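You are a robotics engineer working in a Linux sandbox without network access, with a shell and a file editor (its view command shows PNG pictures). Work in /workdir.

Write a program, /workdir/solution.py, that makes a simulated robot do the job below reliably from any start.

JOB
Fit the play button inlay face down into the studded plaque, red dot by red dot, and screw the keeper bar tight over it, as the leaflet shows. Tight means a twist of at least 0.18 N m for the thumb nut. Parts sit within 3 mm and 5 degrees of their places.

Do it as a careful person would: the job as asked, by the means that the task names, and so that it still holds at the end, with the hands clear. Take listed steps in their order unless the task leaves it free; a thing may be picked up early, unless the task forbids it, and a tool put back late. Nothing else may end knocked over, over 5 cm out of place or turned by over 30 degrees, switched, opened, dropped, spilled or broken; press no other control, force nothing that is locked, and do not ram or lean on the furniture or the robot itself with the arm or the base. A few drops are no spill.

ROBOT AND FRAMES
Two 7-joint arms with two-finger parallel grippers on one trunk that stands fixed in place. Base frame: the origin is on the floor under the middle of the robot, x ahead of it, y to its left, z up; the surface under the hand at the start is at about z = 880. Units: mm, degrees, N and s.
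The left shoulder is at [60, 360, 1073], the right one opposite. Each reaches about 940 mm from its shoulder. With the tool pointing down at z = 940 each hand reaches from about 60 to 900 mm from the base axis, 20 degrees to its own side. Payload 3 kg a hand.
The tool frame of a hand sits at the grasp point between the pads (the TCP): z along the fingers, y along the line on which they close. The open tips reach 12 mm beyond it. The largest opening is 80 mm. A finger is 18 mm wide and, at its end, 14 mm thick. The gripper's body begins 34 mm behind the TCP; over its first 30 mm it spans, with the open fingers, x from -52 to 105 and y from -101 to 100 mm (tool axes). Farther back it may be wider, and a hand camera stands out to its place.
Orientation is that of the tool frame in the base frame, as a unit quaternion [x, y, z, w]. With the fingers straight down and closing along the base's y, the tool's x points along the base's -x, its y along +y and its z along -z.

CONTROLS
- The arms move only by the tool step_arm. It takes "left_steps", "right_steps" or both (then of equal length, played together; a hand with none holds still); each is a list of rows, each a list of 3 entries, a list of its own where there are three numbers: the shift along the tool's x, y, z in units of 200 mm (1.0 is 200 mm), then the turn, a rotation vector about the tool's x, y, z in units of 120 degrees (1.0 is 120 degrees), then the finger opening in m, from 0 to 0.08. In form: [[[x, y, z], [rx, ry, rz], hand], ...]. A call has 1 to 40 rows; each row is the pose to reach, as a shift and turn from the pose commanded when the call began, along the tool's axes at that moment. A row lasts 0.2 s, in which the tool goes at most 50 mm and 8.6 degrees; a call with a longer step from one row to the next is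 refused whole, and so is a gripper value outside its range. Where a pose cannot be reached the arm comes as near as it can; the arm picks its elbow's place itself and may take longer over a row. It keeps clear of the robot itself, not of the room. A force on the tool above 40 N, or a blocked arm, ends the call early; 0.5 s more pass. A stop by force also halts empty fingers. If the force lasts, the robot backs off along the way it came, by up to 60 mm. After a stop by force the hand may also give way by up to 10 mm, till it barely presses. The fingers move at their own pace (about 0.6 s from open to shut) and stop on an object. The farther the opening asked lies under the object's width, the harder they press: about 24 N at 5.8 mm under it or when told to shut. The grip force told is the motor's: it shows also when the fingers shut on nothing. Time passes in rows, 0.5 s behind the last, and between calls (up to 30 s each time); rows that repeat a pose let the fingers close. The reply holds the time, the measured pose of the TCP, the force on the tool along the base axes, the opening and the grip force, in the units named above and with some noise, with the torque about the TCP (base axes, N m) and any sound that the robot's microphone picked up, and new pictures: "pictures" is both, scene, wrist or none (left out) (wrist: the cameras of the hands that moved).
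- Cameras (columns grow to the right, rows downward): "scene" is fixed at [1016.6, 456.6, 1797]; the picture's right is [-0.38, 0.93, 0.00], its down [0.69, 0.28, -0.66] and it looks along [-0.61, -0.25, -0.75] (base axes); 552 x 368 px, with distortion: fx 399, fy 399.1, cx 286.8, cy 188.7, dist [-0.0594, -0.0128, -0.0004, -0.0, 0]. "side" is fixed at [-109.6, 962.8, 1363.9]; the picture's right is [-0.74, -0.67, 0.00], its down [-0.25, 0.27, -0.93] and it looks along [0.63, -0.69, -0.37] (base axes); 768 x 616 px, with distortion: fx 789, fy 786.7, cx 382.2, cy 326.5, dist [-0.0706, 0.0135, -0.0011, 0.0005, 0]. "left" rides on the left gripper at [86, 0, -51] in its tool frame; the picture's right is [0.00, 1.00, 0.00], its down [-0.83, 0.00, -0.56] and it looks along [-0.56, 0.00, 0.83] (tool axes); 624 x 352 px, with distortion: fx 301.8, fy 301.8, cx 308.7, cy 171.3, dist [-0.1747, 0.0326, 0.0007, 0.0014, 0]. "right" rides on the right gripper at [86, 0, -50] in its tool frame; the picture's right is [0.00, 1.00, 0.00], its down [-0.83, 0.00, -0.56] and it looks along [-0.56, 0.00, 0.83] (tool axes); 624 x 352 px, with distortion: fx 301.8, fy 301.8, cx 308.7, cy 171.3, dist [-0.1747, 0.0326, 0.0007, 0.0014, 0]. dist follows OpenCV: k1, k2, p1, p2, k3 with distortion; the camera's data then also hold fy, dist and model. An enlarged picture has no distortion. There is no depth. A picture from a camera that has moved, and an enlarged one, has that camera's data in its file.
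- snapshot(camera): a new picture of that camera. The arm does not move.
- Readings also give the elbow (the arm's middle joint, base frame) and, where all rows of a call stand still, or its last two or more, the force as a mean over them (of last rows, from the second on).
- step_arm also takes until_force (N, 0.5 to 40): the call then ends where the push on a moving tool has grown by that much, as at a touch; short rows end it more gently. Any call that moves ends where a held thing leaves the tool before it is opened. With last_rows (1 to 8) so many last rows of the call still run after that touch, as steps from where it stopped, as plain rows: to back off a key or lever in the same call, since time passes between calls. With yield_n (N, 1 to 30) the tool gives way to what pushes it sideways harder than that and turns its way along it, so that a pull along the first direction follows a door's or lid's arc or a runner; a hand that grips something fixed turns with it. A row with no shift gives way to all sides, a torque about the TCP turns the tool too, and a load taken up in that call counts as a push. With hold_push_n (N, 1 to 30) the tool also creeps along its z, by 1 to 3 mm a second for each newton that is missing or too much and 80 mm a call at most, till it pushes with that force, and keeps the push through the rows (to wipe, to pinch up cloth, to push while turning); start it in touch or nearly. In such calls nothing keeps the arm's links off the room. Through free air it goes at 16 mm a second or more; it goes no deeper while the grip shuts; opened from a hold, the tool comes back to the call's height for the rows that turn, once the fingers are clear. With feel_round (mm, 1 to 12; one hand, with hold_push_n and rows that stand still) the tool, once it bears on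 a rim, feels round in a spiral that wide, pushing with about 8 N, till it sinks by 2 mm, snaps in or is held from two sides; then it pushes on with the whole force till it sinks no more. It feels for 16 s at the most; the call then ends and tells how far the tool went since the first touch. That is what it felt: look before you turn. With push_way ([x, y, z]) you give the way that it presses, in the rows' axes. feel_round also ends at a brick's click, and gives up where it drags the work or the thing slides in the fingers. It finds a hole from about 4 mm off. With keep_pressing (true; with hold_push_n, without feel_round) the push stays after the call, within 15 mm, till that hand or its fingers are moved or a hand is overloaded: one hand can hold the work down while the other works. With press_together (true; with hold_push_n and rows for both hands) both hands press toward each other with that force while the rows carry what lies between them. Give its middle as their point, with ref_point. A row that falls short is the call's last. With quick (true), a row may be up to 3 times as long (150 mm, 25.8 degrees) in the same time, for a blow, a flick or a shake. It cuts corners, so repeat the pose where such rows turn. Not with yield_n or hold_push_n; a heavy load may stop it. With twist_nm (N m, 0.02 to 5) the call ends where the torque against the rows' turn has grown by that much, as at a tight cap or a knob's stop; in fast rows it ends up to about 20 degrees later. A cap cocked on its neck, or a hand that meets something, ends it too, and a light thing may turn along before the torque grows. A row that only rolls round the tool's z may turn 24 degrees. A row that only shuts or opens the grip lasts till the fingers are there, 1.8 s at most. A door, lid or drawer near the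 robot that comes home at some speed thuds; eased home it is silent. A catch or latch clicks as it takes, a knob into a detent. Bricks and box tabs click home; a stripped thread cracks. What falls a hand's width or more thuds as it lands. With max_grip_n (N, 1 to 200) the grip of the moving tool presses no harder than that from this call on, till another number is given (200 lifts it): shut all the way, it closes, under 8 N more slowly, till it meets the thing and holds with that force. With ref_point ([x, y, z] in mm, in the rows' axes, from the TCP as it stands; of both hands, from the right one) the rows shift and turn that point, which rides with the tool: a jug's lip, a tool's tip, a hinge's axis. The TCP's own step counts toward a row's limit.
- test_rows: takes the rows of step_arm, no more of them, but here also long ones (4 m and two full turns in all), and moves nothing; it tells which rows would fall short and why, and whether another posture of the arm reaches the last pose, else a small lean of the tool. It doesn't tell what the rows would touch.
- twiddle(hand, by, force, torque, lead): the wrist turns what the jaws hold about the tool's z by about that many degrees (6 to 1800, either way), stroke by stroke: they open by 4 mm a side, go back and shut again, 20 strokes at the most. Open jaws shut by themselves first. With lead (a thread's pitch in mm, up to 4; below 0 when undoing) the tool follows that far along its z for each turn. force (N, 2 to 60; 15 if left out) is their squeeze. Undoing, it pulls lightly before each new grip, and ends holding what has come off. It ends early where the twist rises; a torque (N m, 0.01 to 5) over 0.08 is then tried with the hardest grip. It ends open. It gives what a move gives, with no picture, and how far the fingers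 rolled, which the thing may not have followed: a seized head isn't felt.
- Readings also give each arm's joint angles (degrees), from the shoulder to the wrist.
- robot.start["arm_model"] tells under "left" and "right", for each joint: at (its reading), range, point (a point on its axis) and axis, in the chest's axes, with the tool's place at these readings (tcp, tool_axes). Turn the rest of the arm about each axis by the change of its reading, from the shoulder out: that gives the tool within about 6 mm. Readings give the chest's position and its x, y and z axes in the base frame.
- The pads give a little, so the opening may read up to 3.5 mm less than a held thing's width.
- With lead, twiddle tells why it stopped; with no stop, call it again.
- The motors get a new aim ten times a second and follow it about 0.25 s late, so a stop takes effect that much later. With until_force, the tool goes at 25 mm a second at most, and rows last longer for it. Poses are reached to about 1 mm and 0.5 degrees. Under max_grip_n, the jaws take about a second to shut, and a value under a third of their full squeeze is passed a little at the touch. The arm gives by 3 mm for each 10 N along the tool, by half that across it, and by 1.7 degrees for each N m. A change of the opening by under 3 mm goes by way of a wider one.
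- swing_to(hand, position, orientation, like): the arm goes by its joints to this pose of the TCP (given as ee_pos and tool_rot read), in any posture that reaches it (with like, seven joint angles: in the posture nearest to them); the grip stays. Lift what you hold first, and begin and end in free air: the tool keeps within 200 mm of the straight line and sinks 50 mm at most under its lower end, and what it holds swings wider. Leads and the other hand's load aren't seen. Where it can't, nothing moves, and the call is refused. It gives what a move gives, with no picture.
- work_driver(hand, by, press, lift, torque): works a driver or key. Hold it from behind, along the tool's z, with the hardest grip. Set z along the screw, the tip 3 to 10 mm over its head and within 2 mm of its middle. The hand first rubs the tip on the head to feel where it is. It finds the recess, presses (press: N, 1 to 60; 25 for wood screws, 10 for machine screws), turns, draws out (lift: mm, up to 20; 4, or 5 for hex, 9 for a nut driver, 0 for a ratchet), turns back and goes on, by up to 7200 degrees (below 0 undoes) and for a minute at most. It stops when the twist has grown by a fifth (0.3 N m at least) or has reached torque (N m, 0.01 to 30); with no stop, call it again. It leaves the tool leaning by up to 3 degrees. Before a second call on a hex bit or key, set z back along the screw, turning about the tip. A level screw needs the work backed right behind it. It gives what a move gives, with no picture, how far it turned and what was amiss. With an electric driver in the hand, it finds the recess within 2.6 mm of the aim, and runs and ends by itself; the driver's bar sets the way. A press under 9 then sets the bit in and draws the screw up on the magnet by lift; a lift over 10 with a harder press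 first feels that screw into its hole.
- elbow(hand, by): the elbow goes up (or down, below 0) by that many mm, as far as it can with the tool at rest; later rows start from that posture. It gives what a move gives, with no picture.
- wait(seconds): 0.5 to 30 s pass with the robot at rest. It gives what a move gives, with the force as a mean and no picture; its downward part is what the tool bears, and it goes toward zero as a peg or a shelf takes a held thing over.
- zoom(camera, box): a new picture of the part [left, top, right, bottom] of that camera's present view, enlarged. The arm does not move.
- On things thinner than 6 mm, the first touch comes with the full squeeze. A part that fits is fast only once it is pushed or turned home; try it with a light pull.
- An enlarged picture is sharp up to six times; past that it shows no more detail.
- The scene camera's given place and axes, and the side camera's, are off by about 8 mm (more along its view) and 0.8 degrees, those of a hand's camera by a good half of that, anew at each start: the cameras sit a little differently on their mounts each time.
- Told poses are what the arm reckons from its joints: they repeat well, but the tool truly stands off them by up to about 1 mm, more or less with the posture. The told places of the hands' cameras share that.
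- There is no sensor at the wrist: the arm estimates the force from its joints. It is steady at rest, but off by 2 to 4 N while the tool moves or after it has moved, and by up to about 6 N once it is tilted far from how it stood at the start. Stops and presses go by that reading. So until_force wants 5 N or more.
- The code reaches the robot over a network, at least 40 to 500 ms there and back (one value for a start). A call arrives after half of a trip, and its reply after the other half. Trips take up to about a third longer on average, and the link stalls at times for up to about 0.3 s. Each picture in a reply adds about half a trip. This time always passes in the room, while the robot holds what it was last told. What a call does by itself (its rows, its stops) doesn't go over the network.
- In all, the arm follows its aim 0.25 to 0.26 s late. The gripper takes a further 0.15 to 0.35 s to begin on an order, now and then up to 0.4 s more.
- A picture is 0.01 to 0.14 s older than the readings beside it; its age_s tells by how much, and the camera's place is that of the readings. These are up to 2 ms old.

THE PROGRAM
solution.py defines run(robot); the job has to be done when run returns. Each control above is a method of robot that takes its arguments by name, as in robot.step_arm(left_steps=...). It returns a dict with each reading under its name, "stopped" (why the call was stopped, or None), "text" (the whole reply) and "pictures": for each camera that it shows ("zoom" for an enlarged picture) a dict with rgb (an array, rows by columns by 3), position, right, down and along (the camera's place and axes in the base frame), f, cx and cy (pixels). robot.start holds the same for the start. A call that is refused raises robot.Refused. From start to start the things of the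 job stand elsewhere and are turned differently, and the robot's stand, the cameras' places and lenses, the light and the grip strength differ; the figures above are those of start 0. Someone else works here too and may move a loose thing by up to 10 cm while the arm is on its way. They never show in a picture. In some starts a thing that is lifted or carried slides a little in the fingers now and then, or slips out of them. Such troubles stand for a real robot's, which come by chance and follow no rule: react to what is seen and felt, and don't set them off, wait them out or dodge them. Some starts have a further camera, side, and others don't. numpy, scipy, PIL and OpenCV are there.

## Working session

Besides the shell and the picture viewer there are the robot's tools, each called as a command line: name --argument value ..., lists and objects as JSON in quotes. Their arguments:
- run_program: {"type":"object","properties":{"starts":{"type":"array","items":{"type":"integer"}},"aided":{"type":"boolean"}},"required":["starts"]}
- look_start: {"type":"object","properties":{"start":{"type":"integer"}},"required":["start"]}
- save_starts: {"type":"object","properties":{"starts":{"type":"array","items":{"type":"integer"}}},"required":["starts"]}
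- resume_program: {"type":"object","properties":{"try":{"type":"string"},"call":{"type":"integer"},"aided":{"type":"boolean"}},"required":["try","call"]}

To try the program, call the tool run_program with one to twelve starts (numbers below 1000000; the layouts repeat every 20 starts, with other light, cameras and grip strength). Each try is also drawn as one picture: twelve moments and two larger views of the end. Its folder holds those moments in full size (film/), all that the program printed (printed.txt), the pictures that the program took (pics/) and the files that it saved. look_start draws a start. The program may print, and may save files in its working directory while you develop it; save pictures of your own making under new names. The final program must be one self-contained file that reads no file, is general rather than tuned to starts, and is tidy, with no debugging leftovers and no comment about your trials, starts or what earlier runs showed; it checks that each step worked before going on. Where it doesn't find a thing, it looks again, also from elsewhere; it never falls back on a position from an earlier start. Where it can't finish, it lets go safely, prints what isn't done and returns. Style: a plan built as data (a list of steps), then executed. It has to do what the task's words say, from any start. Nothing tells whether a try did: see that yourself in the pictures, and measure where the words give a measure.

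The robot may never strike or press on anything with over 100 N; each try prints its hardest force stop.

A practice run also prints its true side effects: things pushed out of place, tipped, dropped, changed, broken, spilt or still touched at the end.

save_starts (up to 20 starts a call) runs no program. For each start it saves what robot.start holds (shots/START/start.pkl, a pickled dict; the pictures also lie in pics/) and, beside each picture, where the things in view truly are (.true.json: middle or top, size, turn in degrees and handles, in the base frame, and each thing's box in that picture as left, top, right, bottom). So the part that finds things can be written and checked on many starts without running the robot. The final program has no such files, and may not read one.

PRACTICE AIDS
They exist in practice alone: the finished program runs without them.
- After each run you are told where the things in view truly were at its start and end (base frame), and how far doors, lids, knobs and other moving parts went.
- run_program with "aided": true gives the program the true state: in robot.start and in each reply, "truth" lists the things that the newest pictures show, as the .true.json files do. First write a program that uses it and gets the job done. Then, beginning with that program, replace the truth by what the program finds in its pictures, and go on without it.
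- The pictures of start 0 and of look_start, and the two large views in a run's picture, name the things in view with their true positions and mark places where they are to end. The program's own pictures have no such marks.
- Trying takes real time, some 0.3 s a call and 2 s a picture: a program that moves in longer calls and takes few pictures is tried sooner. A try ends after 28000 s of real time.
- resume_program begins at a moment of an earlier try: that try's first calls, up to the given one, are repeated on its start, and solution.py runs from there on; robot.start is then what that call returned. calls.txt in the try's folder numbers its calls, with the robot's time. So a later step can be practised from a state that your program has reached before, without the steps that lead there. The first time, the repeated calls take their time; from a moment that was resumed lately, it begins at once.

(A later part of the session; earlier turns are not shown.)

```bash
cd /workdir; sed -n 420,860p core.py
```

```text
    return best


def align(views, rough):
    """Shift the camera's mount till the plaque is found in the same place in all views. Gives that pose."""
    mount = views[0].mount
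    rows, spots = [], []
    for view in views:
        found = scan(view, PLAQUE, place(rough), (24, 24))[0][1]
        ray = place(found) - place(view.camera)
        slide = (np.eye(3) - np.outer(ray / ray[2], Z)) @ view.camera[:3, :3]
        rows.append(np.c_[np.eye(2), -slide[:2]])
        spots.append(place(found)[:2])
    rows.append(np.c_[np.zeros((3, 2)), 0.3 * np.eye(3)])
    x, y, *shift = np.linalg.lstsq(np.vstack(rows), np.r_[np.ravel(spots), -0.3 * place(mount)], rcond=None)[0]
    mount[:3, 3] += shift
    return pose((x, y, rough[2, 3]), found[:3, :3])


def crossing(views, points):
    """Where the lines of sight through these points come nearest to each other."""
    eyes = [place(view.camera) for view in views]
    across = [np.eye(3) - np.outer(ray, ray) for ray in unit(np.array(points) - eyes)]
    return np.linalg.solve(sum(across), sum(A @ eye for A, eye in zip(across, eyes)))


# ---------------------------------------------------------------------------------------- the arms

TIP = 12                    # the finger tips beyond the TCP
HAND_BODY = np.vstack([patch(32, 100, -34 * Z, 16), patch(14, 14, (91, 0, -34), 14)])


def finger_points(opening):
    return np.array([(x, side * (opening / 2 + out), z) for x in (-9, 0, 9) for side in (-1, 1)
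                     for out, z in ((0, TIP), (7, TIP), (14, TIP), (19, -6), (26, -20))])


class Arm:
    """One arm. Rows count from the commanded pose, so that is kept in `aim`; `tool` is the measured one."""

    def __init__(self, robot, side):
        self.robot, self.side = robot, side
        self.sign = 1 if side == "right" else -1
        self.shoulder = np.add(robot.start["chest position"], robot.start["arm_model"][side]["point"][0])
        self.read(robot.start)
        self.aim, self.grip = self.tool, 80
        self.posture = robot.start[side + "_joint angles"]
        self.cramped = False    # whether it has fallen short in its present posture
        self.balks = []         # the poses at which it has fallen short or been stopped
        self.gate, self.berth = (pose((480, -y * self.sign, 1250), down(0)) for y in (100, 400))
        self.mount = np.eye(4)
        self.lens = View(robot.start["pictures"][side], self.mount)
        self.lens_in_tool = inv(self.tool) @ self.lens.told
        self.plaque = None      # the plaque's pose as this arm measures it
        self.load = None        # the kind of part that it holds,
        self.held = None        # that part's pose in the tool's frame,
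        self.width = None       # and the opening on it

    def read(self, reply):
        R = Rotation.from_quat(reply[self.side + "_tool_rot"]).as_matrix()
        self.tool = pose(reply[self.side + "_ee_pos"], R)
        self.opening = reply[self.side + "_opening"]
        self.twist = reply[self.side + "_torque"][2]

    def easy_yaw(self, point):
        """The yaw at which the last joint stands in the middle of its range."""
        return heading(point - self.shoulder) + 45 * self.sign

    def split(self, T):
        """A tool pose as its lean from straight down and a yaw near the easy one."""
        axis = np.cross(-Z, T[:3, 2])
        lean = unit(axis) * np.degrees(np.arctan2(norm(axis), -T[2, 2]))
        easy = self.easy_yaw(place(T))
        return lean, easy + wrap(heading(-(turn(lean).T @ T[:3, 0])) - easy)

    def stretch(self, T):
        """How far a tool pose lies beyond the arm's easy reach."""
        wrist = carry(T, -207 * Z) - self.shoulder
        along = wrist @ T[:3, 2]
        return max(np.hypot(along, np.sqrt(wrist @ wrist - along ** 2) - 88) - 700, 0)

    def strain(self, T):
        """That, and by how many degrees the pose lies beyond the last joint's range."""
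        return self.stretch(T) + max(abs(self.split(T)[1] - self.easy_yaw(place(T))) - 145, 0)

    def within_reach(self, T):
        while self.stretch(T) > 10:
            T = shifted(T, -5 * unit(place(T) - self.shoulder))
        return T

    def send(self, steps, goal, **options):
        """Play steps (shift, turn) that end at `goal`. True if the call was stopped."""
        rows = [[list(shift / 200), list(rotation / 120), self.grip / 1000] for shift, rotation in steps]
        reply = self.robot.step_arm(**{self.side + "_steps": rows}, **options)
        self.read(reply)
        short = "out of reach" in reply["text"]
        astray = norm(place(self.tool) - place(goal)) > 6 and "until_force" not in options
        if short or astray or "measured one" in reply["text"]:
            self.aim = self.tool
        elif reply["stopped"]:
            way = unit(place(goal) - place(self.aim))
            self.aim = shifted(self.aim, way * (way @ (place(self.tool) - place(self.aim))))
        else:
            self.aim = goal
        if self.load and self.opening < self.width - 5:
            name, self.load = self.load.name, None
            raise Retry(f"the {name} left the fingers")
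        if short:
            self.cramped = True
            self.balks.append(goal)
            raise Retry(f"the {self.side} arm falls short")
        return bool(reply["stopped"])

    def follow(self, waypoints, step, **options):
        """Go through the waypoints in rows of `step` mm. True if something stopped the arm."""
        path, start, swing = [], self.aim, 0
        for end in waypoints:
            (lean0, yaw0), (lean1, yaw1) = self.split(start), self.split(end)
            angle = norm(lean1 - lean0) + abs(yaw1 - yaw0)
            n = int(np.ceil(max(norm(place(end) - place(start)) / step, angle / 8) - 0.01))
            path += [pose(place(start) + k / n * (place(end) - place(start)),
                          turn(lean0 + k / n * (lean1 - lean0)) @ down(yaw0 + k / n * (yaw1 - yaw0)))
                     for k in range(1, n + 1)]
            start, swing = end, swing + angle
        path.append(start)
        rows = 21 if swing > 160 else 40        # a call's turn must stay under half a circle
        for first in range(0, len(path), rows):
            part = path[first:first + rows]
            steps = [(place(D), rotvec(D[:3, :3])) for D in inv(self.aim) @ np.array(part)]
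            if self.send(steps, part[-1], **options):
                return True
        return False

    def move(self, *waypoints, step=None):
        if self.follow(waypoints, step or (30 if self.load else 45)):
            self.balks.append(self.tool)
            raise Retry(f"the {self.side} arm was stopped on its way")

    def settle(self, T, step=10):
        """Move to a pose, and make up for what the arm misses it by sideways."""
        self.move(T, step=step)
        error = (place(T) - place(self.tool)) * (1, 1, 0)
        if norm(error) > 1.2:
            self.move(shifted(self.aim, 0.7 * error))

    def feel(self, by, step, force=8):
        """Shift the tool until it meets something. True if it did."""
        return self.follow([shifted(self.aim, by)], step, until_force=force)

    def fingers(self, opening, **options):
        self.grip = opening
        if opening:
            self.load = None
        self.send([(0 * Z, 0 * Z)], self.aim, **options)

    def take(self, kind, width, force=200):
        self.fingers(0, max_grip_n=force)
        if not -4 < self.opening - width < 2.5:
            raise Retry(f"the fingers closed to {self.opening:.0f} mm on the {kind.name}")
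        self.load, self.width = kind, self.opening

    def roll(self, degrees, advance=0.0, step=23.9, **options):
        """Turn about the tool's z, in rows of `step` degrees. True if the call was stopped."""
        n = int(abs(degrees) / step) + 1
        steps = [(advance * k / n * Z, degrees * k / n * Z) for k in range(1, n + 1)]
        return self.send(steps, self.aim @ pose(advance * Z, turn(Z, degrees)), **options)

    def unwind(self, T):
        """Swing to a pose, in a posture like the one that the arm started in."""
        with suppress(self.robot.Refused):
            self.read(self.robot.swing_to(hand=self.side, position=list(place(T)), like=list(self.posture),
                                          orientation=list(Rotation.from_matrix(T[:3, :3]).as_quat())))
            self.aim, self.cramped = self.tool, False

    def picture(self, points=None):
        """A new view: of these points, enlarged, or else all that the camera sees."""
        if points is None:
            picture = self.robot.snapshot(camera=self.side)["pictures"][self.side]
        else:
            self.lens.told = self.tool @ self.lens_in_tool
            pixels = self.lens.project(points)
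            low = np.clip(pixels.min(0), 0, self.lens.size - 40)
            high = np.clip(pixels.max(0), low + 40, self.lens.size)
            picture = self.robot.zoom(camera=self.side, box=[int(v) for v in (*low, *high)])["pictures"]["zoom"]
        view = View(picture, self.mount)
        # The told places of the camera and the tool drift apart with the posture; the tool's is the one that counts.
        view.told[:3, 3] = place(self.tool) - view.told[:3, :3] @ place(inv(self.lens_in_tool))
        view.blockers = [(self.tool @ pose((0, side * (self.opening / 2 + out), z)), (9.5, out - 0.5, 13))
                         for side in (-1, 1) for out, z in ((8, -1), (14, -25))]
        return view


# ----------------------------------------------------------------------------------------- the job

SEEN = 0.5                  # a fit of this quality is trusted
FREE = (8, 8, 8, 25, 25, 15)
NUDGED = (4, 4, 0.7, 1, 1, 4)
STROKE = 260                # degrees that the wrist turns a nut in one grip
SQUEEZE = 30                # N on a nut: enough to tighten it, and the pads slip before the thread suffers


class Job:
    def __init__(self, robot):
        self.arms = {side: Arm(robot, side) for side in ("left", "right")}
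        self.arm = self.arms["left"]    # the arm that is over the bench; the other one is parked
        self.rough_plaque = None
        self.loose = []         # (kind, pose) of the other parts, as last seen lying about
        self.seated = {}        # seat: the pose of its part in the plaque's frame
        self.tight = set()      # the seats whose nuts have borne the full twist

    # ---- getting about

    @property
    def plaque(self):
        return self.rough_plaque if self.arm.plaque is None else self.arm.plaque

    def travel(self, *goals):
        """Rise clear of the work and go through the goals, or over those that lie low."""
        arm, safe = self.arm, 0
        if self.plaque is not None:
            hangs = [T[2, 3] - corners(T @ arm.held, arm.load.half)[:, 2].min() for T in (arm.aim, *goals) if arm.load]
            safe = self.plaque[2, 3] + CARRY + max([HANG, *hangs]) - HANG
        start, *others = (at_height(T, max(T[2, 3], safe)) for T in (arm.aim, *goals))
        arm.move(start, *map(arm.within_reach, others))

    def park(self):
        self.travel(self.arm.gate)
        self.arm.move(self.arm.berth)

    def use(self, arm):
        if self.arm is not arm:
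            self.park()
            self.arm = arm
            arm.move(arm.gate)

    def other(self, arm):
        return self.arms["left" if arm.side == "right" else "right"]

    def clash(self, points, loose=True):
        """A cost for points that come down on, or close beside, the fixtures and the other parts."""
        boxes = [(self.plaque @ T, half) for T, half in FIXTURES]
        boxes += [(self.plaque @ T, seat.kind.half) for seat, T in self.seated.items()]
        boxes += [(T, kind.half) for kind, T in self.loose if loose]
        cost = 0.0
        for T, half in boxes:
            aside = (np.abs(carry(inv(T), points))[:, :2] - half[:2]).max(1)
            over = points[:, 2] - T[2, 3] - half[2]
            gap = np.maximum(aside, np.maximum(over, 20 * over)).min()
            cost += np.interp(gap, (-15, 0, 2, 10), (100, 30, 6, 0))
        return cost

    def overhang(self, tool):
        """A cost for the hand standing out past the board's back and sides, where other things stand."""
        x, y, _ = carry(inv(self.plaque @ BOARD[0]) @ tool, HAND_BODY).T
        return max(np.maximum(x - BOARD[1][0], np.abs(y) - BOARD[1][1]).max(), 0) / 20

    @staticmethod
    def vantage(arm, point, distance, pitch, yaw):
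        """The tool pose from which the camera looks at a point."""
        camera = arm.lens_in_tool
        sight = place(camera) + distance * turn(Y, 12) @ camera[:3, 2]
        return pose(point - down(yaw, pitch) @ sight, down(yaw, pitch))

    def effort(self, arm, tool):
        """A cost for bringing an arm to a pose."""
        swing = abs(arm.split(tool)[1] - arm.split(arm.aim)[1])
        crowding = max(arm.sign * tool[1, 3] - 170, 0) / 8      # the other hand is parked over there
        balks = sum(8 + 6 * tool[:3, 0] @ T[:3, 0] for T in arm.balks if norm(place(T) - place(tool)) < 100)
        return 3 * arm.strain(tool) + self.overhang(tool) + 3 * (arm is not self.arm) + swing / 150 + crowding + balks

    # ---- looking

    def look(self, T=None, half=None, through=None):
        """A view of a box. All known parts hide what is behind them, except the one given in `through`."""
        arm = self.arm
        view = arm.picture(None if T is None else corners(T, half))
        view.blockers += [(self.plaque @ at, np.add(seat.kind.half, (1.5, 1.5, 0.3)))
                          for seat, at in self.seated.items() if seat is not through]
        if arm.load and through is not arm:
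            view.blockers.append((arm.tool @ arm.held, np.add(arm.load.half, 2)))
        return view

    def find_plaque(self):
        self.arm.move(self.arm.berth)
        self.arm = self.arms["right"]
        for x, y in ((570, -60), (520, -200), (680, 60), (520, 120)):
            self.travel(self.vantage(self.arm, np.array([x, y, 880]), 480, 15, 0))
            score, found = scan(self.look(), PLAQUE, np.array([x, y, 914]), (200, 280))[0]
            if score > PLAQUE.likely:
                self.rough_plaque = found
                return
        raise Stuck("the plaque is not to be seen")

    def calibrate(self, side):
        """Fit the plaque's pose and the camera's mount together, to views from three ways."""
        arm = self.arms[side]
        self.use(arm)
        rough, easy = self.rough_plaque, arm.easy_yaw(place(self.rough_plaque))
        for extra in (0, 25, -25):
            views = []
            for distance, pitch, yaw in ((250, 0, -65), (175, -18, -45), (170, 8, 45)):
                self.travel(self.vantage(arm, place(rough), distance, pitch, easy + arm.sign * yaw + extra))
                views.append(self.look(rough, PLAQUE.half))
            for guess in (0 * Z, 8 * Z, -8 * Z):
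                arm.mount[:] = pose(guess)
                start = align(views, align(views, rough))
                fit = refine(views, PLAQUE.edges, start, (7, 6, 4, 3, 2, 1.5, 1, 1), rough,
                             (20, 20, 0.7, 0.1, 0.1, 5), mount_slack=(3, 3, 5, 0.4, 0.4, 0.4))
                if fit.quality > 0.7:
                    arm.plaque = self.rough_plaque = fit.pose
                    return
            arm.mount[:] = np.eye(4)
        raise Stuck(f"the {side} camera gets no clear view of the plaque")

    def measure_plaque(self):
        """The plaque has play between its fences, and the arm's error changes with its posture."""
        view = self.look(self.plaque, PLAQUE.half)
        fit = refine([view], PLAQUE_OUTSIDE if self.seated else PLAQUE.edges, self.plaque, (4, 3, 2, 1.5, 1, 1),
                     self.plaque, (1.5, 1.5, 0.5, 0.02, 0.02, 1))
        if fit.quality < SEEN:
            raise Retry("the plaque is not seen where it was")
        self.arm.plaque = fit.pose

    def survey(self, kind, x, y):
        """Note the loose parts seen from high over the board. Gives the likeliest places for one kind."""
        self.use(self.arms["right" if y < 0 else "left"])
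        yaw = heading(self.plaque[:3, 0])
        self.travel(self.vantage(self.arm, carry(self.plaque, (x, y, -19)), 380, 20, yaw))
        view = self.look()
        wanted = {seat.kind for seat in (POCKET, STUDS, RIGHT_STUD, LEFT_STUD) if seat not in self.seated}
        found = {k: [] for k in wanted}
        for k in wanted:
            spots = [(score, T) for middle, span, share in GROUNDS
                     for score, T in scan(view, k, carry(self.plaque, middle), span, 3) if score > share * k.likely]
            for score, T in sorted(spots, key=lambda spot: -spot[0]):
                if all(norm(place(T) - place(P)) > 40 for _, P in found[k]):
                    found[k].append((score, T))
        self.loose = [(k, T) for k in wanted for score, T in found[k][:2 if k is NUT else 1] if score > k.likely]
        return [T for _, T in found[kind]]

    def outward(self, T):
        """The way from the middle of the board to a part."""
        return unit((place(T) - place(self.plaque @ BOARD[0])) * (1, 1, 0))

    def inspect(self, kind, rough, again=False):
        """The pose of a part from two close views, or None if there is no such part. The bar is viewed
        from across it, where its holes show even if it stands on edge; `again` views from elsewhere."""
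        def cost(arm, yaw):
            tool = self.vantage(arm, place(rough), distance, 16, yaw)
            return self.effort(arm, tool) - 4 * (kind is BAR) * tool[:3, 0] @ self.outward(rough)

        distance = 165 + 0.7 * kind.half[0]
        yaws = heading(rough[:3, 0]) + np.array([90, -90]) if kind is BAR else range(0, 360, 15)
        arm, yaw = min(product(self.arms.values(), yaws), key=lambda option: cost(*option))
        if again:
            arm, yaw = min(product(self.arms.values(), (yaw - 50, yaw + 50)), key=lambda option: cost(*option))
        self.use(arm)
        room = np.add(kind.half, (22, 20, 15))
        self.travel(self.vantage(arm, place(rough), distance, 16, yaw))
        steep = self.look(rough, room)
        spots = []
        for slope in kind.slopes:
            spots.append((*scan(steep, kind, place(rough), (30, 30), slope=slope)[0], slope))
            if spots[0][0] > 1.5 * kind.likely:
                break
        spots = sorted(spots, key=lambda spot: -spot[0])[:4]
        score, rough, _ = spots[0]
        if score < 0.8 * kind.likely:
            return None
        self.travel(self.vantage(arm, place(rough), distance, -8, yaw))
        views = [steep, self.look(rough, room)]
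        guesses = []
        for _, first, slope in spots:
            score, second = scan(views[1], kind, place(first), (30, 30), slope=slope)[0]
            middle = crossing(views, [place(first), place(second)])
            if score > 0.6 * kind.likely and abs(middle[2] - rough[2, 3]) < 55:
                guesses += [pose(middle, first[:3, :3]) @ lean for lean in kind.leans]
        if not guesses:
            return None
        fit = fit_part(views, kind, guesses, FREE)
        if kind is NUT:
            fit = max(fit, fit_part(views, kind, [fit.pose @ NUT_UPSIDE_DOWN], FREE), key=lambda f: f.score)
        T = fit.pose
        fence = kind is BAR and any((np.abs(place(inv(self.plaque @ at) @ T)) < half).all() for at, half in FIXTURES)
        if fit.quality < kind.clear or fence or kind is INLAY and not shows_dot(steep, T):
            return None
        if kind is BAR and T[:3, 2] @ (Z + 0.3 * self.outward(T)) < 0:      # it is the same on both faces
            T = T @ pose(R=turn(X, 180))
        return T

    def find(self, kind, hint):
        found = None if hint is None else self.inspect(kind, hint)
        tried = []
        lookouts = LOOKOUTS[1::-1] + LOOKOUTS[2:] if kind is INLAY else LOOKOUTS
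        for x, y in lookouts[:1] + lookouts:
            if found is not None:
                break
            for spot in self.survey(kind, x, y)[:2]:
                visits = sum(norm(place(spot) - p) < 20 for p in tried)
                if found is None and visits < 3:
                    found = self.inspect(kind, spot, again=visits == 1)
                    tried.append(place(spot))
        if found is None:
            raise Stuck(f"the {kind.name} is not to be seen")
        self.loose = [(k, T) for k, T in self.loose if k is not kind or k is NUT and norm(place(T) - place(found)) > 25]
        return found

    def confirm(self, kind, T, tolerance):
        """The pose of a part that should still be at T."""
        view = self.look(T, np.add(kind.half, 8))
        view.blockers += [(self.plaque @ at, np.subtract(half, 0.5)) for at, half in (BOARD, SLAB)]
        fit = fit_part([view], kind, [T], NUDGED, np.eye(3))
        if fit.quality < SEEN or norm(place(fit.pose) - place(T)) > tolerance:
            raise Retry(f"the {kind.name} is no longer where it was")
        return fit.pose

    def measure_load(self):
        """Where the part sits in the fingers. They keep it square, but it may slide and tip between them."""
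        arm, kind = self.arm, self.arm.load
        T = arm.tool @ arm.held
        view = self.look(T, np.add(kind.half, (8, 5, 6)), through=arm)
        for guesses in ([(0, 0, 0)], product((-8, 0, 8), (0, 5), (-25, -12, 0, 12, 25))):
            fit = fit_part([view], kind, [arm.tool @ pose(place(arm.held) + (x, 0, z), turn(Y, tip) @ arm.held[:3, :3])
                                          for x, z, tip in guesses], (6, 1.5, 4, 0.7, 10, 0.7), arm.tool[:3, :3])
            if fit.quality > 0.65:
                break
        if fit.quality < SEEN:
            raise Retry(f"the {kind.name} is not seen clearly in the fingers")
        arm.held = inv(arm.tool) @ fit.pose

    def measure_seat(self, seat, lift):
        """How a part lies on its seat: its offset in the plaque's frame, and its turn in degrees."""
        kind, T = seat.kind, self.plaque @ shifted(seat.pose, lift * Z)
        view = self.look(T, np.add(kind.half, (6, 6, 8)), through=seat)
        slack = (0.3, 0.3, 3, 2, 2, 1) if kind is NUT else (1, 1, 2, 2, 2, 2)
        fit = fit_part([view], kind, [shifted(T, z * Z) for z in (0, -3, 3)], slack)
        if fit.quality < SEEN or kind is INLAY and not self.seated and not shows_dot(view, fit.pose):
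            raise Retry(f"the {kind.name} is not seen on its seat")
        found = inv(self.plaque) @ fit.pose
        error = tilt(found) if kind is NUT else norm(rotvec(seat.pose[:3, :3].T @ found[:3, :3]))
        return place(found) - place(seat.pose), error
```

```bash
cd /workdir; sed -n 860,1300p core.py
```

```text
        return place(found) - place(seat.pose), error

    def sits(self, seat):
        """Look whether a part has come to rest on its seat, and note it if so."""
        arm = self.arm
        self.travel(pose(place(self.plaque @ seat.pose), down(arm.split(arm.aim)[1])))
        try:
            self.measure_plaque()
            offset, error = self.measure_seat(seat, seat.thread)
        except Retry:
            return False
        if norm(offset - seat.thread * Z) < 2.5 and error < 4:
            self.seated[seat] = shifted(seat.pose, offset)
        return seat in self.seated

    # ---- picking up

    @staticmethod
    def lie(kind, T):
        """How a part lies across the fingers' way of closing: "flat", "leaning" or "on edge"."""
        lean = np.degrees(np.arcsin(min(norm(T[2, :2]) if kind is NUT else abs(T[2, 1]), 1)))
        return "flat" if lean < kind.flat else "leaning" if lean < 70 else "on edge"

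    def grips(self, kind, T):
        """The ways to grip a part from above: (tool pose, width between the fingers, cost)."""
        lie, axis = self.lie(kind, T), T[:3, 2] * np.sign(T[2, 2])
        if lie == "flat" and kind is NUT:
            clearance = kind.clearance if tilt(T) < 90 else 1
            for yaw in range(0, 360, 15):
                yield pose(place(T) + (TIP + clearance - kind.half[2]) * Z, down(yaw)), 2 * kind.half[1], 0
        elif lie == "flat":
            yaw, *leans = Rotation.from_matrix(T[:3, :3]).as_euler("ZXY", degrees=True)
            roll, pitch = (np.clip(lean, -22, 22) * (abs(lean) > 4) for lean in leans)
            R = turn(Z, yaw) @ turn(X, roll) @ turn(Y, pitch)
            for spin, shift, rake in product((0, 180), kind.shifts, kind.rakes):
                hand = R @ down(spin, rake)
                at = carry(T, shift * X) - (TIP + kind.clearance - kind.half[2]) * hand[:, 2]
                yield pose(at, hand), 2 * kind.half[1], abs(shift) / 8 + rake / 50
        elif lie == "leaning":
            for yaw, out in product(heading(axis) + np.array([0, 180]), (0, 2, 4)):
                at = carry(T, 2 * Z) + out * unit(axis * (1, 1, 0)) + (TIP - 6) * Z
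                yield pose(at, down(yaw)), 2 * kind.half[1], out / 2
        else:
            for yaw, shift, depth in product(heading(axis) + np.array([90, -90]), kind.shifts, (11, 3.5)):
                at = carry(T, shift * X) + (TIP + kind.half[1] - depth) * Z
                yield pose(at, down(yaw)), 2 * kind.half[2], abs(shift) / 8 + (11 - depth) / 4

    def seat_tool(self, arm, seat, held):
        """The tool pose that brings a part, held so, to rest on its seat."""
        rest = arm.plaque @ shifted(seat.pose, seat.thread * Z)
        tools = [rest @ pose(R=turn(Z, spin)) @ inv(held) for spin in seat.kind.spins]
        wanted = heading(arm.plaque[:3, 0]) + 90 * arm.sign
        return min(tools, key=lambda T: abs(wrap(arm.split(T)[1] - wanted)))

    def pick(self, seat, T, failed):
        """Grip the part at T and lift it. `failed` collects the grips that did not work."""
        kind, lie = seat.kind, self.lie(seat.kind, T)
        crowded = failed or norm(place(T) - place(self.plaque @ seat.pose)) < 9
        play = 5 if crowded and lie == "flat" else 12

        def cost(arm, tool, width, extra):
            points = carry(tool, np.vstack([finger_points(width + play), HAND_BODY]))
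            extra += self.clash(points) + self.effort(arm, tool)
            extra += 20 * sum(norm(place(tool) - place(F)) < 5 and tool[:3, 0] @ F[:3, 0] > 0.9 for F in failed)
            if lie == "flat" and tilt(T) < 90:
                extra += 8 * (arm.strain(self.seat_tool(arm, seat, inv(tool) @ T)) > 0)
            return extra

        arm, tool, width, _ = min(((arm, *grip) for arm in self.arms.values() for grip in self.grips(kind, T)),
                                  key=lambda option: cost(*option))
        failed.append(tool)
        self.use(arm)
        arm.grip = width + play
        up = -tool[:3, 2]
        top = place(T) + kind.half[2 if lie == "flat" else 1] * up
        depth = (top - carry(tool, TIP * Z)) @ up
        self.travel(shifted(tool, (depth + 36) * up))
        if arm.feel(place(tool) + (depth + 6) * up - place(arm.aim), 8):
            raise Retry(f"the hand met something over the {kind.name}")
        seen = self.confirm(kind, T, 8)
        spin = 0 if kind is NUT else rotvec(seen[:3, :3] @ T[:3, :3].T)[2]
        tool = pose(place(tool) + place(seen) - place(T), turn(Z, spin) @ tool[:3, :3])
        arm.settle(shifted(tool, (depth + 6) * up))
        if arm.feel(-(depth + 6 + 2 * (lie == "on edge")) * up, 2.5, force=6):
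            arm.move(shifted(arm.aim, 0.8 * up))
            if (place(arm.tool) - place(tool)) @ up > depth - 2:
                raise Retry(f"the fingers met something beside the {kind.name}")
        seen = self.confirm(kind, seen, 4)
        arm.take(kind, width)
        failed.pop()
        arm.held = self.squared(kind, inv(arm.tool) @ seen, lie)
        arm.move(shifted(arm.aim, 12 * Z), step=6)
        self.travel(arm.aim)

    @staticmethod
    def squared(kind, held, lie):
        """A part's pose in the tool's frame, once the pads have centred it and set it square."""
        if lie == "on edge":
            z = Y * np.sign(held[1, 2])
            x = X if kind is NUT else unit(held[:3, 0] * (1, 0, 1))
        else:
            z = unit(held[:3, 2] * (1, 0, 1))
            x = np.cross(Y, z) * (1 if kind is NUT else np.sign(np.cross(Y, z) @ held[:3, 0]))
        return pose(place(held) * (1, 0, 1), np.array([x, np.cross(z, x), z]).T)

    def stand_up(self, T):
        """Push the foot of a leaning bar toward what it leans on, till it stands on edge there."""
        push = -unit(T[:3, 2] * (1, 1, 0))
        box = corners(T, BAR.half)
        tip = place(T) - (np.abs((box - place(T)) @ push).max() + 6) * push
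        tip[2] = box[:, 2].min() + 3.5
        options = []
        for arm, side in product(self.arms.values(), (1, -1)):
            R = turn(np.cross(Z, push), -14) @ down(heading(push) + 90 * side)
            options.append((arm, pose(tip - R @ (0, 40 * side, TIP), R)))
        arm, tool = min(options, key=lambda option: self.effort(*option))
        self.use(arm)
        arm.grip = 80
        self.travel(tool)
        if arm.feel((tool[2, 3] - arm.aim[2, 3]) * Z, 6, force=6):
            arm.move(shifted(arm.aim, Z))
        if arm.tool[2, 3] < tool[2, 3] + 4:
            arm.feel(24 * push, 1.5, force=6)
            arm.move(shifted(arm.aim, -4 * push))
        self.travel(arm.aim)

    def drag(self, kind, T):
        """Slide a part into the open, under the shut finger tips. Gives the pose that it should come to lie in."""
        flat = pose(place(T), turn(Z, heading(T[:3, 0])))
        body = carry(flat, patch(kind.half[0] - 2, kind.half[1] - 2, -Z, step=5))
        grips = [carry(tool, finger_points(width + 20)) + 2 * Z for tool, width, _ in self.grips(kind, flat)]

        def cost(way):
            x, y, _ = carry(inv(self.plaque @ BOARD[0]), place(T) + way)
            brink = 200 * (x < 15 - BOARD[1][0] and way @ self.plaque[:3, 0] < 0)       # the bench ends there
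            stray = max(abs(x) - BOARD[1][0] + 20, abs(y) - BOARD[1][1] + 20, 0)
            path = sum(self.clash(body + share * way, loose=False) for share in (0.25, 0.5, 0.75, 1))
            return path + min(self.clash(points + way) for points in grips) + brink + (stray + norm(way)) / 5

        way = min((length * turn(Z, yaw) @ X for length in (16, 26, 40) for yaw in range(0, 360, 15)), key=cost)
        tools = [pose(place(T) + TIP * Z, down(heading(T[:3, 0]) + yaw)) for yaw in (90, -90)]
        arm, tool = min(product(self.arms.values(), tools), key=lambda option: self.effort(*option))
        self.use(arm)
        arm.grip = 0
        self.travel(tool)
        if not arm.feel(place(tool) - place(arm.aim), 3, force=6):
            raise Retry(f"the {kind.name} is not felt where it was")
        pressed = shifted(arm.aim, -2.5 * Z)        # the arm's give makes about 8 N of that
        arm.move(pressed, shifted(pressed, 1.4 * way), step=2.5)        # the tips outrun the part
        self.travel(arm.aim)
        return shifted(flat, way)

    # ---- putting down

    def set_down(self):
        """Lay the held part flat on a free spot. Gives the pose that it should come to lie in."""
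        arm, kind = self.arm, self.arm.load
        part = pose(R=down(0)) @ arm.held
        lie, now = self.lie(kind, part), arm.split(arm.tool)[1]
        pitch = 0 if lie == "on edge" else np.clip(-np.degrees(np.arctan(part[0, 2] / part[2, 2])), -20, 20)
        options = []
        for rest, yaw in product(RESTS[kind], (90, -90)):
            yaw += heading(self.plaque[:3, 0])
            T = pose(R=down(yaw, pitch)) @ arm.held
            foot = corners(T, kind.half)[:, 2].min()
            tool = pose(carry(self.plaque, rest) - place(T) * (1, 1, 0) - foot * Z, down(yaw, pitch))
            T = tool @ arm.held
            spot = pose(carry(self.plaque, rest) + 3 * Z, turn(Z, yaw))
            footprint = carry(spot, patch(kind.half[0] + 8, kind.half[1] + 8, step=8))
            cost = self.clash(footprint) + arm.strain(tool) + RESTS[kind].index(rest) + abs(wrap(yaw - now)) / 90
            options.append((cost, tool, T))
        _, tool, T = min(options, key=lambda option: option[0])
        self.travel(tool)
        arm.move(shifted(tool, 12 * Z), step=12)
        arm.feel(-22 * Z, 2, force=6)
        width = arm.opening
        if lie == "on edge":
            way = -unit(T[:3, 2] * (1, 1, 0))
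            arm.fingers(width + 32)
            arm.move(at_height(arm.aim, T[2, 3] + kind.half[1] - 4.5 + TIP))
            arm.move(shifted(arm.aim, 27 * way), step=4)
            T = shifted(T, 14 * way)
        else:
            arm.fingers(min(width + 14, 80))
        self.travel(arm.aim)
        return pose(place(T), turn(Z, heading(T[:3, 0])))

    def turn_over(self):
        """Pass a nut that is held upside down to the other hand, which takes it from its other face."""
        giver, taker = self.arm, self.other(self.arm)
        meet = place(self.plaque) * (1, 0, 1) + (-60, -80, 280)
        offer = pose(meet, turn(X, 90 * giver.sign) @ down(0))
        self.travel(pose(meet - 60 * giver.sign * Y, down(0)))
        giver.move(offer)
        self.measure_load()
        R = turn(X, 90 * taker.sign) @ down(90 * taker.sign)
        depth = TIP + NUT.clearance - NUT.half[2]
        nut = giver.tool @ giver.held
        self.arm = taker
        try:
            taker.grip = 46
            ready = pose(place(nut) - R @ ((depth + 100) * Z), R)
            taker.move(at_height(ready, max(taker.aim[2, 3], ready[2, 3])), ready, ready @ pose(70 * Z))
            nut = self.confirm(NUT, nut, 8)
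            tool = pose(place(nut) - R @ (depth * Z), R)
            taker.settle(tool @ pose(-20 * Z))
            if taker.feel(R @ (20 * Z), 3, force=6):
                raise Retry("the hands met while passing the nut")
            taker.take(NUT, 2 * NUT.half[1])
            taker.held = self.squared(NUT, inv(taker.tool) @ nut, "flat")
            giver.fingers(46)
        finally:
            spare, self.arm = (giver, taker) if taker.load else (taker, giver)
            spare.fingers(46)
            spare.move(spare.aim @ pose(-90 * Z))
            spare.move(spare.berth)
            self.arm.move(self.arm.within_reach(pose(meet - 60 * Z, down(self.arm.split(self.arm.aim)[1]))))
        self.travel(at_height(taker.aim, self.plaque[2, 3] + CARRY))

    def well_held(self, seat):
        """Whether the held part can go to its seat as it sits in the fingers."""
        arm, kind = self.arm, seat.kind
        tool = self.seat_tool(arm, seat, arm.held)
        x, _, z = place(arm.held)
        return (norm(arm.split(tool)[0]) < 15 and arm.strain(tool) == 0
                and abs(x) < seat.leeway and z + kind.half[2] > TIP - 0.5)

    def insert(self, seat):
        """Bring the held part down on its seat and let go. False if it needs a new grip first."""
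        arm, kind = self.arm, seat.kind
        for attempt in range(4):
            tool = self.seat_tool(arm, seat, arm.held)
            front = shifted(tool, -60 * self.plaque[:3, 0])     # the way in that passes over no stud
            route = [tool] if attempt else [front, tool]
            self.travel(*route)
            self.measure_load()
            if not self.well_held(seat):
                return False
            self.measure_plaque()
            tool = self.seat_tool(arm, seat, arm.held)
            arm.settle(shifted(tool, (seat.entry + 4) * Z))
            arm.feel(-(seat.entry + 8) * Z, 1.5, force=7)
            if attempt and arm.tool[2, 3] > tool[2, 3] + 3:
                arm.send([(0 * Z, 0 * Z)] * 3, arm.aim, hold_push_n=8, feel_round=3)
                arm.aim = arm.tool
                arm.feel(min(tool[2, 3] - 4 - arm.aim[2, 3], 0) * Z, 1.5, force=7)
            if arm.tool[2, 3] < tool[2, 3] + 3:
                arm.fingers(2 * kind.half[1] + seat.play)
                self.travel(arm.aim)
                return True
            arm.move(shifted(arm.aim, 10 * Z), step=4)
        return False

    def install(self, seat):
        """Find a part for this seat, lay it right if need be, put it in and see that it sits."""
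        kind, hint, failed = seat.kind, None, []
        for attempt in range(24):
            try:
                if attempt and hint is None and self.sits(seat):        # a part that slipped may fall into place
                    return
                T, hint = self.find(kind, hint), None
                failed = [F for F in failed if norm(place(F) - place(T)) < 40]
                if len(failed) >= 2:
                    failed.clear()
                    hint = self.drag(kind, T)
                    continue
                if kind is BAR and self.lie(kind, T) == "leaning":
                    failed.append(T)
                    self.stand_up(T)
                    hint = pose(place(T), turn(Z, heading(T[:3, 0])))
                    continue
                self.pick(seat, T, failed)
                self.measure_load()
                if kind is NUT and tilt(self.arm.tool @ self.arm.held) > 160:
                    self.turn_over()
                    self.measure_load()
                if not (self.well_held(seat) and self.insert(seat)):
                    hint = self.set_down()
                    continue
                if self.sits(seat):
                    return
                hint = self.plaque @ seat.pose
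                raise Retry(f"the {kind.name} does not sit right")
            except Retry as trouble:
                print(f"{trouble}; trying again")
                hint = self.let_go(hint)
        raise Stuck(f"the {kind.name} could not be put in place")

    def let_go(self, hint=None):
        """Free a cramped arm, put down whatever is held and raise the hand. Gives where to look for the part."""
        for arm in self.arms.values():
            if arm.cramped:
                with suppress(Retry):
                    arm.move(shifted(arm.aim, np.clip(1100 - arm.aim[2, 3], 0, 200) * Z), step=15)
                arm.unwind(arm.gate if arm is self.arm else arm.berth)
        arm = self.arm
        if arm.load:
            with suppress(Retry):
                return self.set_down()
        with suppress(Retry):
            if arm.grip == 0:
                arm.fingers(min(arm.opening + 10, 80))
            self.travel(arm.aim)
        return hint

    # ---- screwing

    def gap(self, seat):
        """How high a nut stands over its seat, seen from above with the hand that is to turn it."""
        top = self.plaque @ seat.pose
        poses = {arm: pose(place(top), down(heading(top[:3, 0]) + 90 * arm.sign)) for arm in self.arms.values()}
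        self.use(min(poses, key=lambda arm: arm.strain(poses[arm]) + (arm is not self.arm)))
        self.arm.grip = 2 * NUT.half[1] + seat.play
        self.travel(poses[self.arm])
        self.measure_plaque()
        offset, _ = self.measure_seat(seat, self.seated[seat][2, 3] - seat.pose[2, 3])
        self.seated[seat] = shifted(seat.pose, offset)
        return offset[2]

    def straddle(self, seat):
        """Lower the open fingers round a nut on its stud, with the wrist wound back for a stroke."""
        arm = self.arm
        nut = carry(self.plaque, place(seat.pose) * (1, 1, 0) + self.seated[seat][2, 3] * Z)
        grip = pose(nut + (TIP + NUT.clearance - NUT.half[2]) * Z, down(arm.easy_yaw(nut) + STROKE / 2))
        self.travel(grip)
        arm.settle(shifted(grip, 16 * Z))
        if arm.feel(-16 * Z, 4):
            raise Retry("the fingers met something beside the nut")

    def stroke(self, seat, degrees, **options):
        """Grip the nut, turn it clockwise and let go. Gives the turn, and the twist that the nut bore at the end.
        The arm's estimate of the twist shifts as it moves, so that is read at rest, as the drop on letting go."""
        arm, width = self.arm, 2 * NUT.half[1]
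        before = arm.split(arm.aim)[1]
        try:
            arm.take(NUT, width, SQUEEZE)
            arm.roll(degrees, PITCH * degrees / 360, **options)
            turned, twist = before - arm.split(arm.aim)[1], arm.twist
        finally:
            arm.fingers(width + seat.play)
        return turned, twist - arm.twist

    def screw(self, seat, travel):
        """Screw a nut down by so many mm, or till it resists."""
        left = travel / PITCH * 360
        while left > 20:
            wanted = min(left, STROKE)
            turned, _ = self.stroke(seat, wanted, twist_nm=0.3)
            self.seated[seat] = shifted(self.seated[seat], -PITCH * turned / 360 * Z)
            self.arm.roll(-turned)
            left = left - wanted if turned > wanted - 1 else 0

    def run_down(self, seat):
        """Run a nut down to just over the bar; tightened alone, it would tip the bar up."""
        for _ in range(5):
            try:
                gap = self.gap(seat)
                if gap < 1.2:
                    return
                self.straddle(seat)
                self.screw(seat, gap - 0.6)
            except Retry as trouble:
                print(f"{trouble}; trying again")
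                self.let_go()
        raise Stuck("the nut does not run down its stud")

    def tighten(self, seat):
        """Screw a nut down on the bar, give it a slow last turn, and nudge it till it is felt to bear the
        full twist. The pads pass on the most at one phase of the nut's knurl, hence several nudges."""
        for attempt in range(6):
            try:
                gap = self.gap(seat)
                self.straddle(seat)
                if attempt or seat not in self.tight:
                    self.screw(seat, max(gap, 0) + 2)
                self.stroke(seat, 100, step=7)
                twists = (self.stroke(seat, 6.5)[1] for _ in range(10))
                twist = next((twist for twist in twists if twist >= TIGHT), None)
                if twist and self.gap(seat) < 2:
                    print(f"the nut bears {twist:.2f} N m")
                    self.tight.add(seat)
                    return
            except Retry as trouble:
                print(f"{trouble}; trying again")
                self.let_go()
        raise Stuck("the nut does not come tight")

    def check_all(self):
        """Look over the finished work."""
        for seat in list(self.seated):
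            for yaw in (45, -45, 90):
                point = place(self.plaque @ seat.pose)
                self.travel(self.vantage(self.arm, point, 170, 0, self.arm.easy_yaw(point) - self.arm.sign * yaw))
                try:
                    self.measure_plaque()
                    offset, error = self.measure_seat(seat, 0)
                except Retry:
                    continue
                if norm(offset) < 3 and error < 5:
                    print(f"the {seat.kind.name} sits {norm(offset):.1f} mm and {error:.1f} degrees from its place")
                    break
            else:
                raise Stuck(f"the {seat.kind.name} is not seen in its place")

    def withdraw(self):
        self.let_go()
        self.arm.grip = 80
        self.park()


PLAN = [
    ("find the plaque", Job.find_plaque),
    ("measure it with the right camera", Job.calibrate, "right"),
    ("measure it with the left camera", Job.calibrate, "left"),
    ("fit the inlay into the pocket", Job.install, POCKET),
    ("lay the keeper bar over the studs", Job.install, STUDS),
    ("put a nut on the right stud", Job.install, RIGHT_STUD),
    ("run the right nut down", Job.run_down, RIGHT_STUD),
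    ("put a nut on the left stud", Job.install, LEFT_STUD),
    ("tighten the left nut", Job.tighten, LEFT_STUD),
    ("tighten the right nut", Job.tighten, RIGHT_STUD),
    ("go over the left nut again", Job.tighten, LEFT_STUD),
    ("go over the right nut again", Job.tighten, RIGHT_STUD),
    ("check the work", Job.check_all),
]


def run(robot):
    job = Job(robot)
    for number, (name, action, *arguments) in enumerate(PLAN):
        try:
            action(job, *arguments)
        except (Retry, Stuck, robot.Refused) as trouble:
            print(f"Stopped: {trouble}. Not done:", "; ".join(step[0] for step in PLAN[number:]))
            break
        print("done:", name)
    try:
        job.withdraw()
    except (Retry, robot.Refused) as trouble:
        print(f"The hand could not be withdrawn: {trouble}")
```

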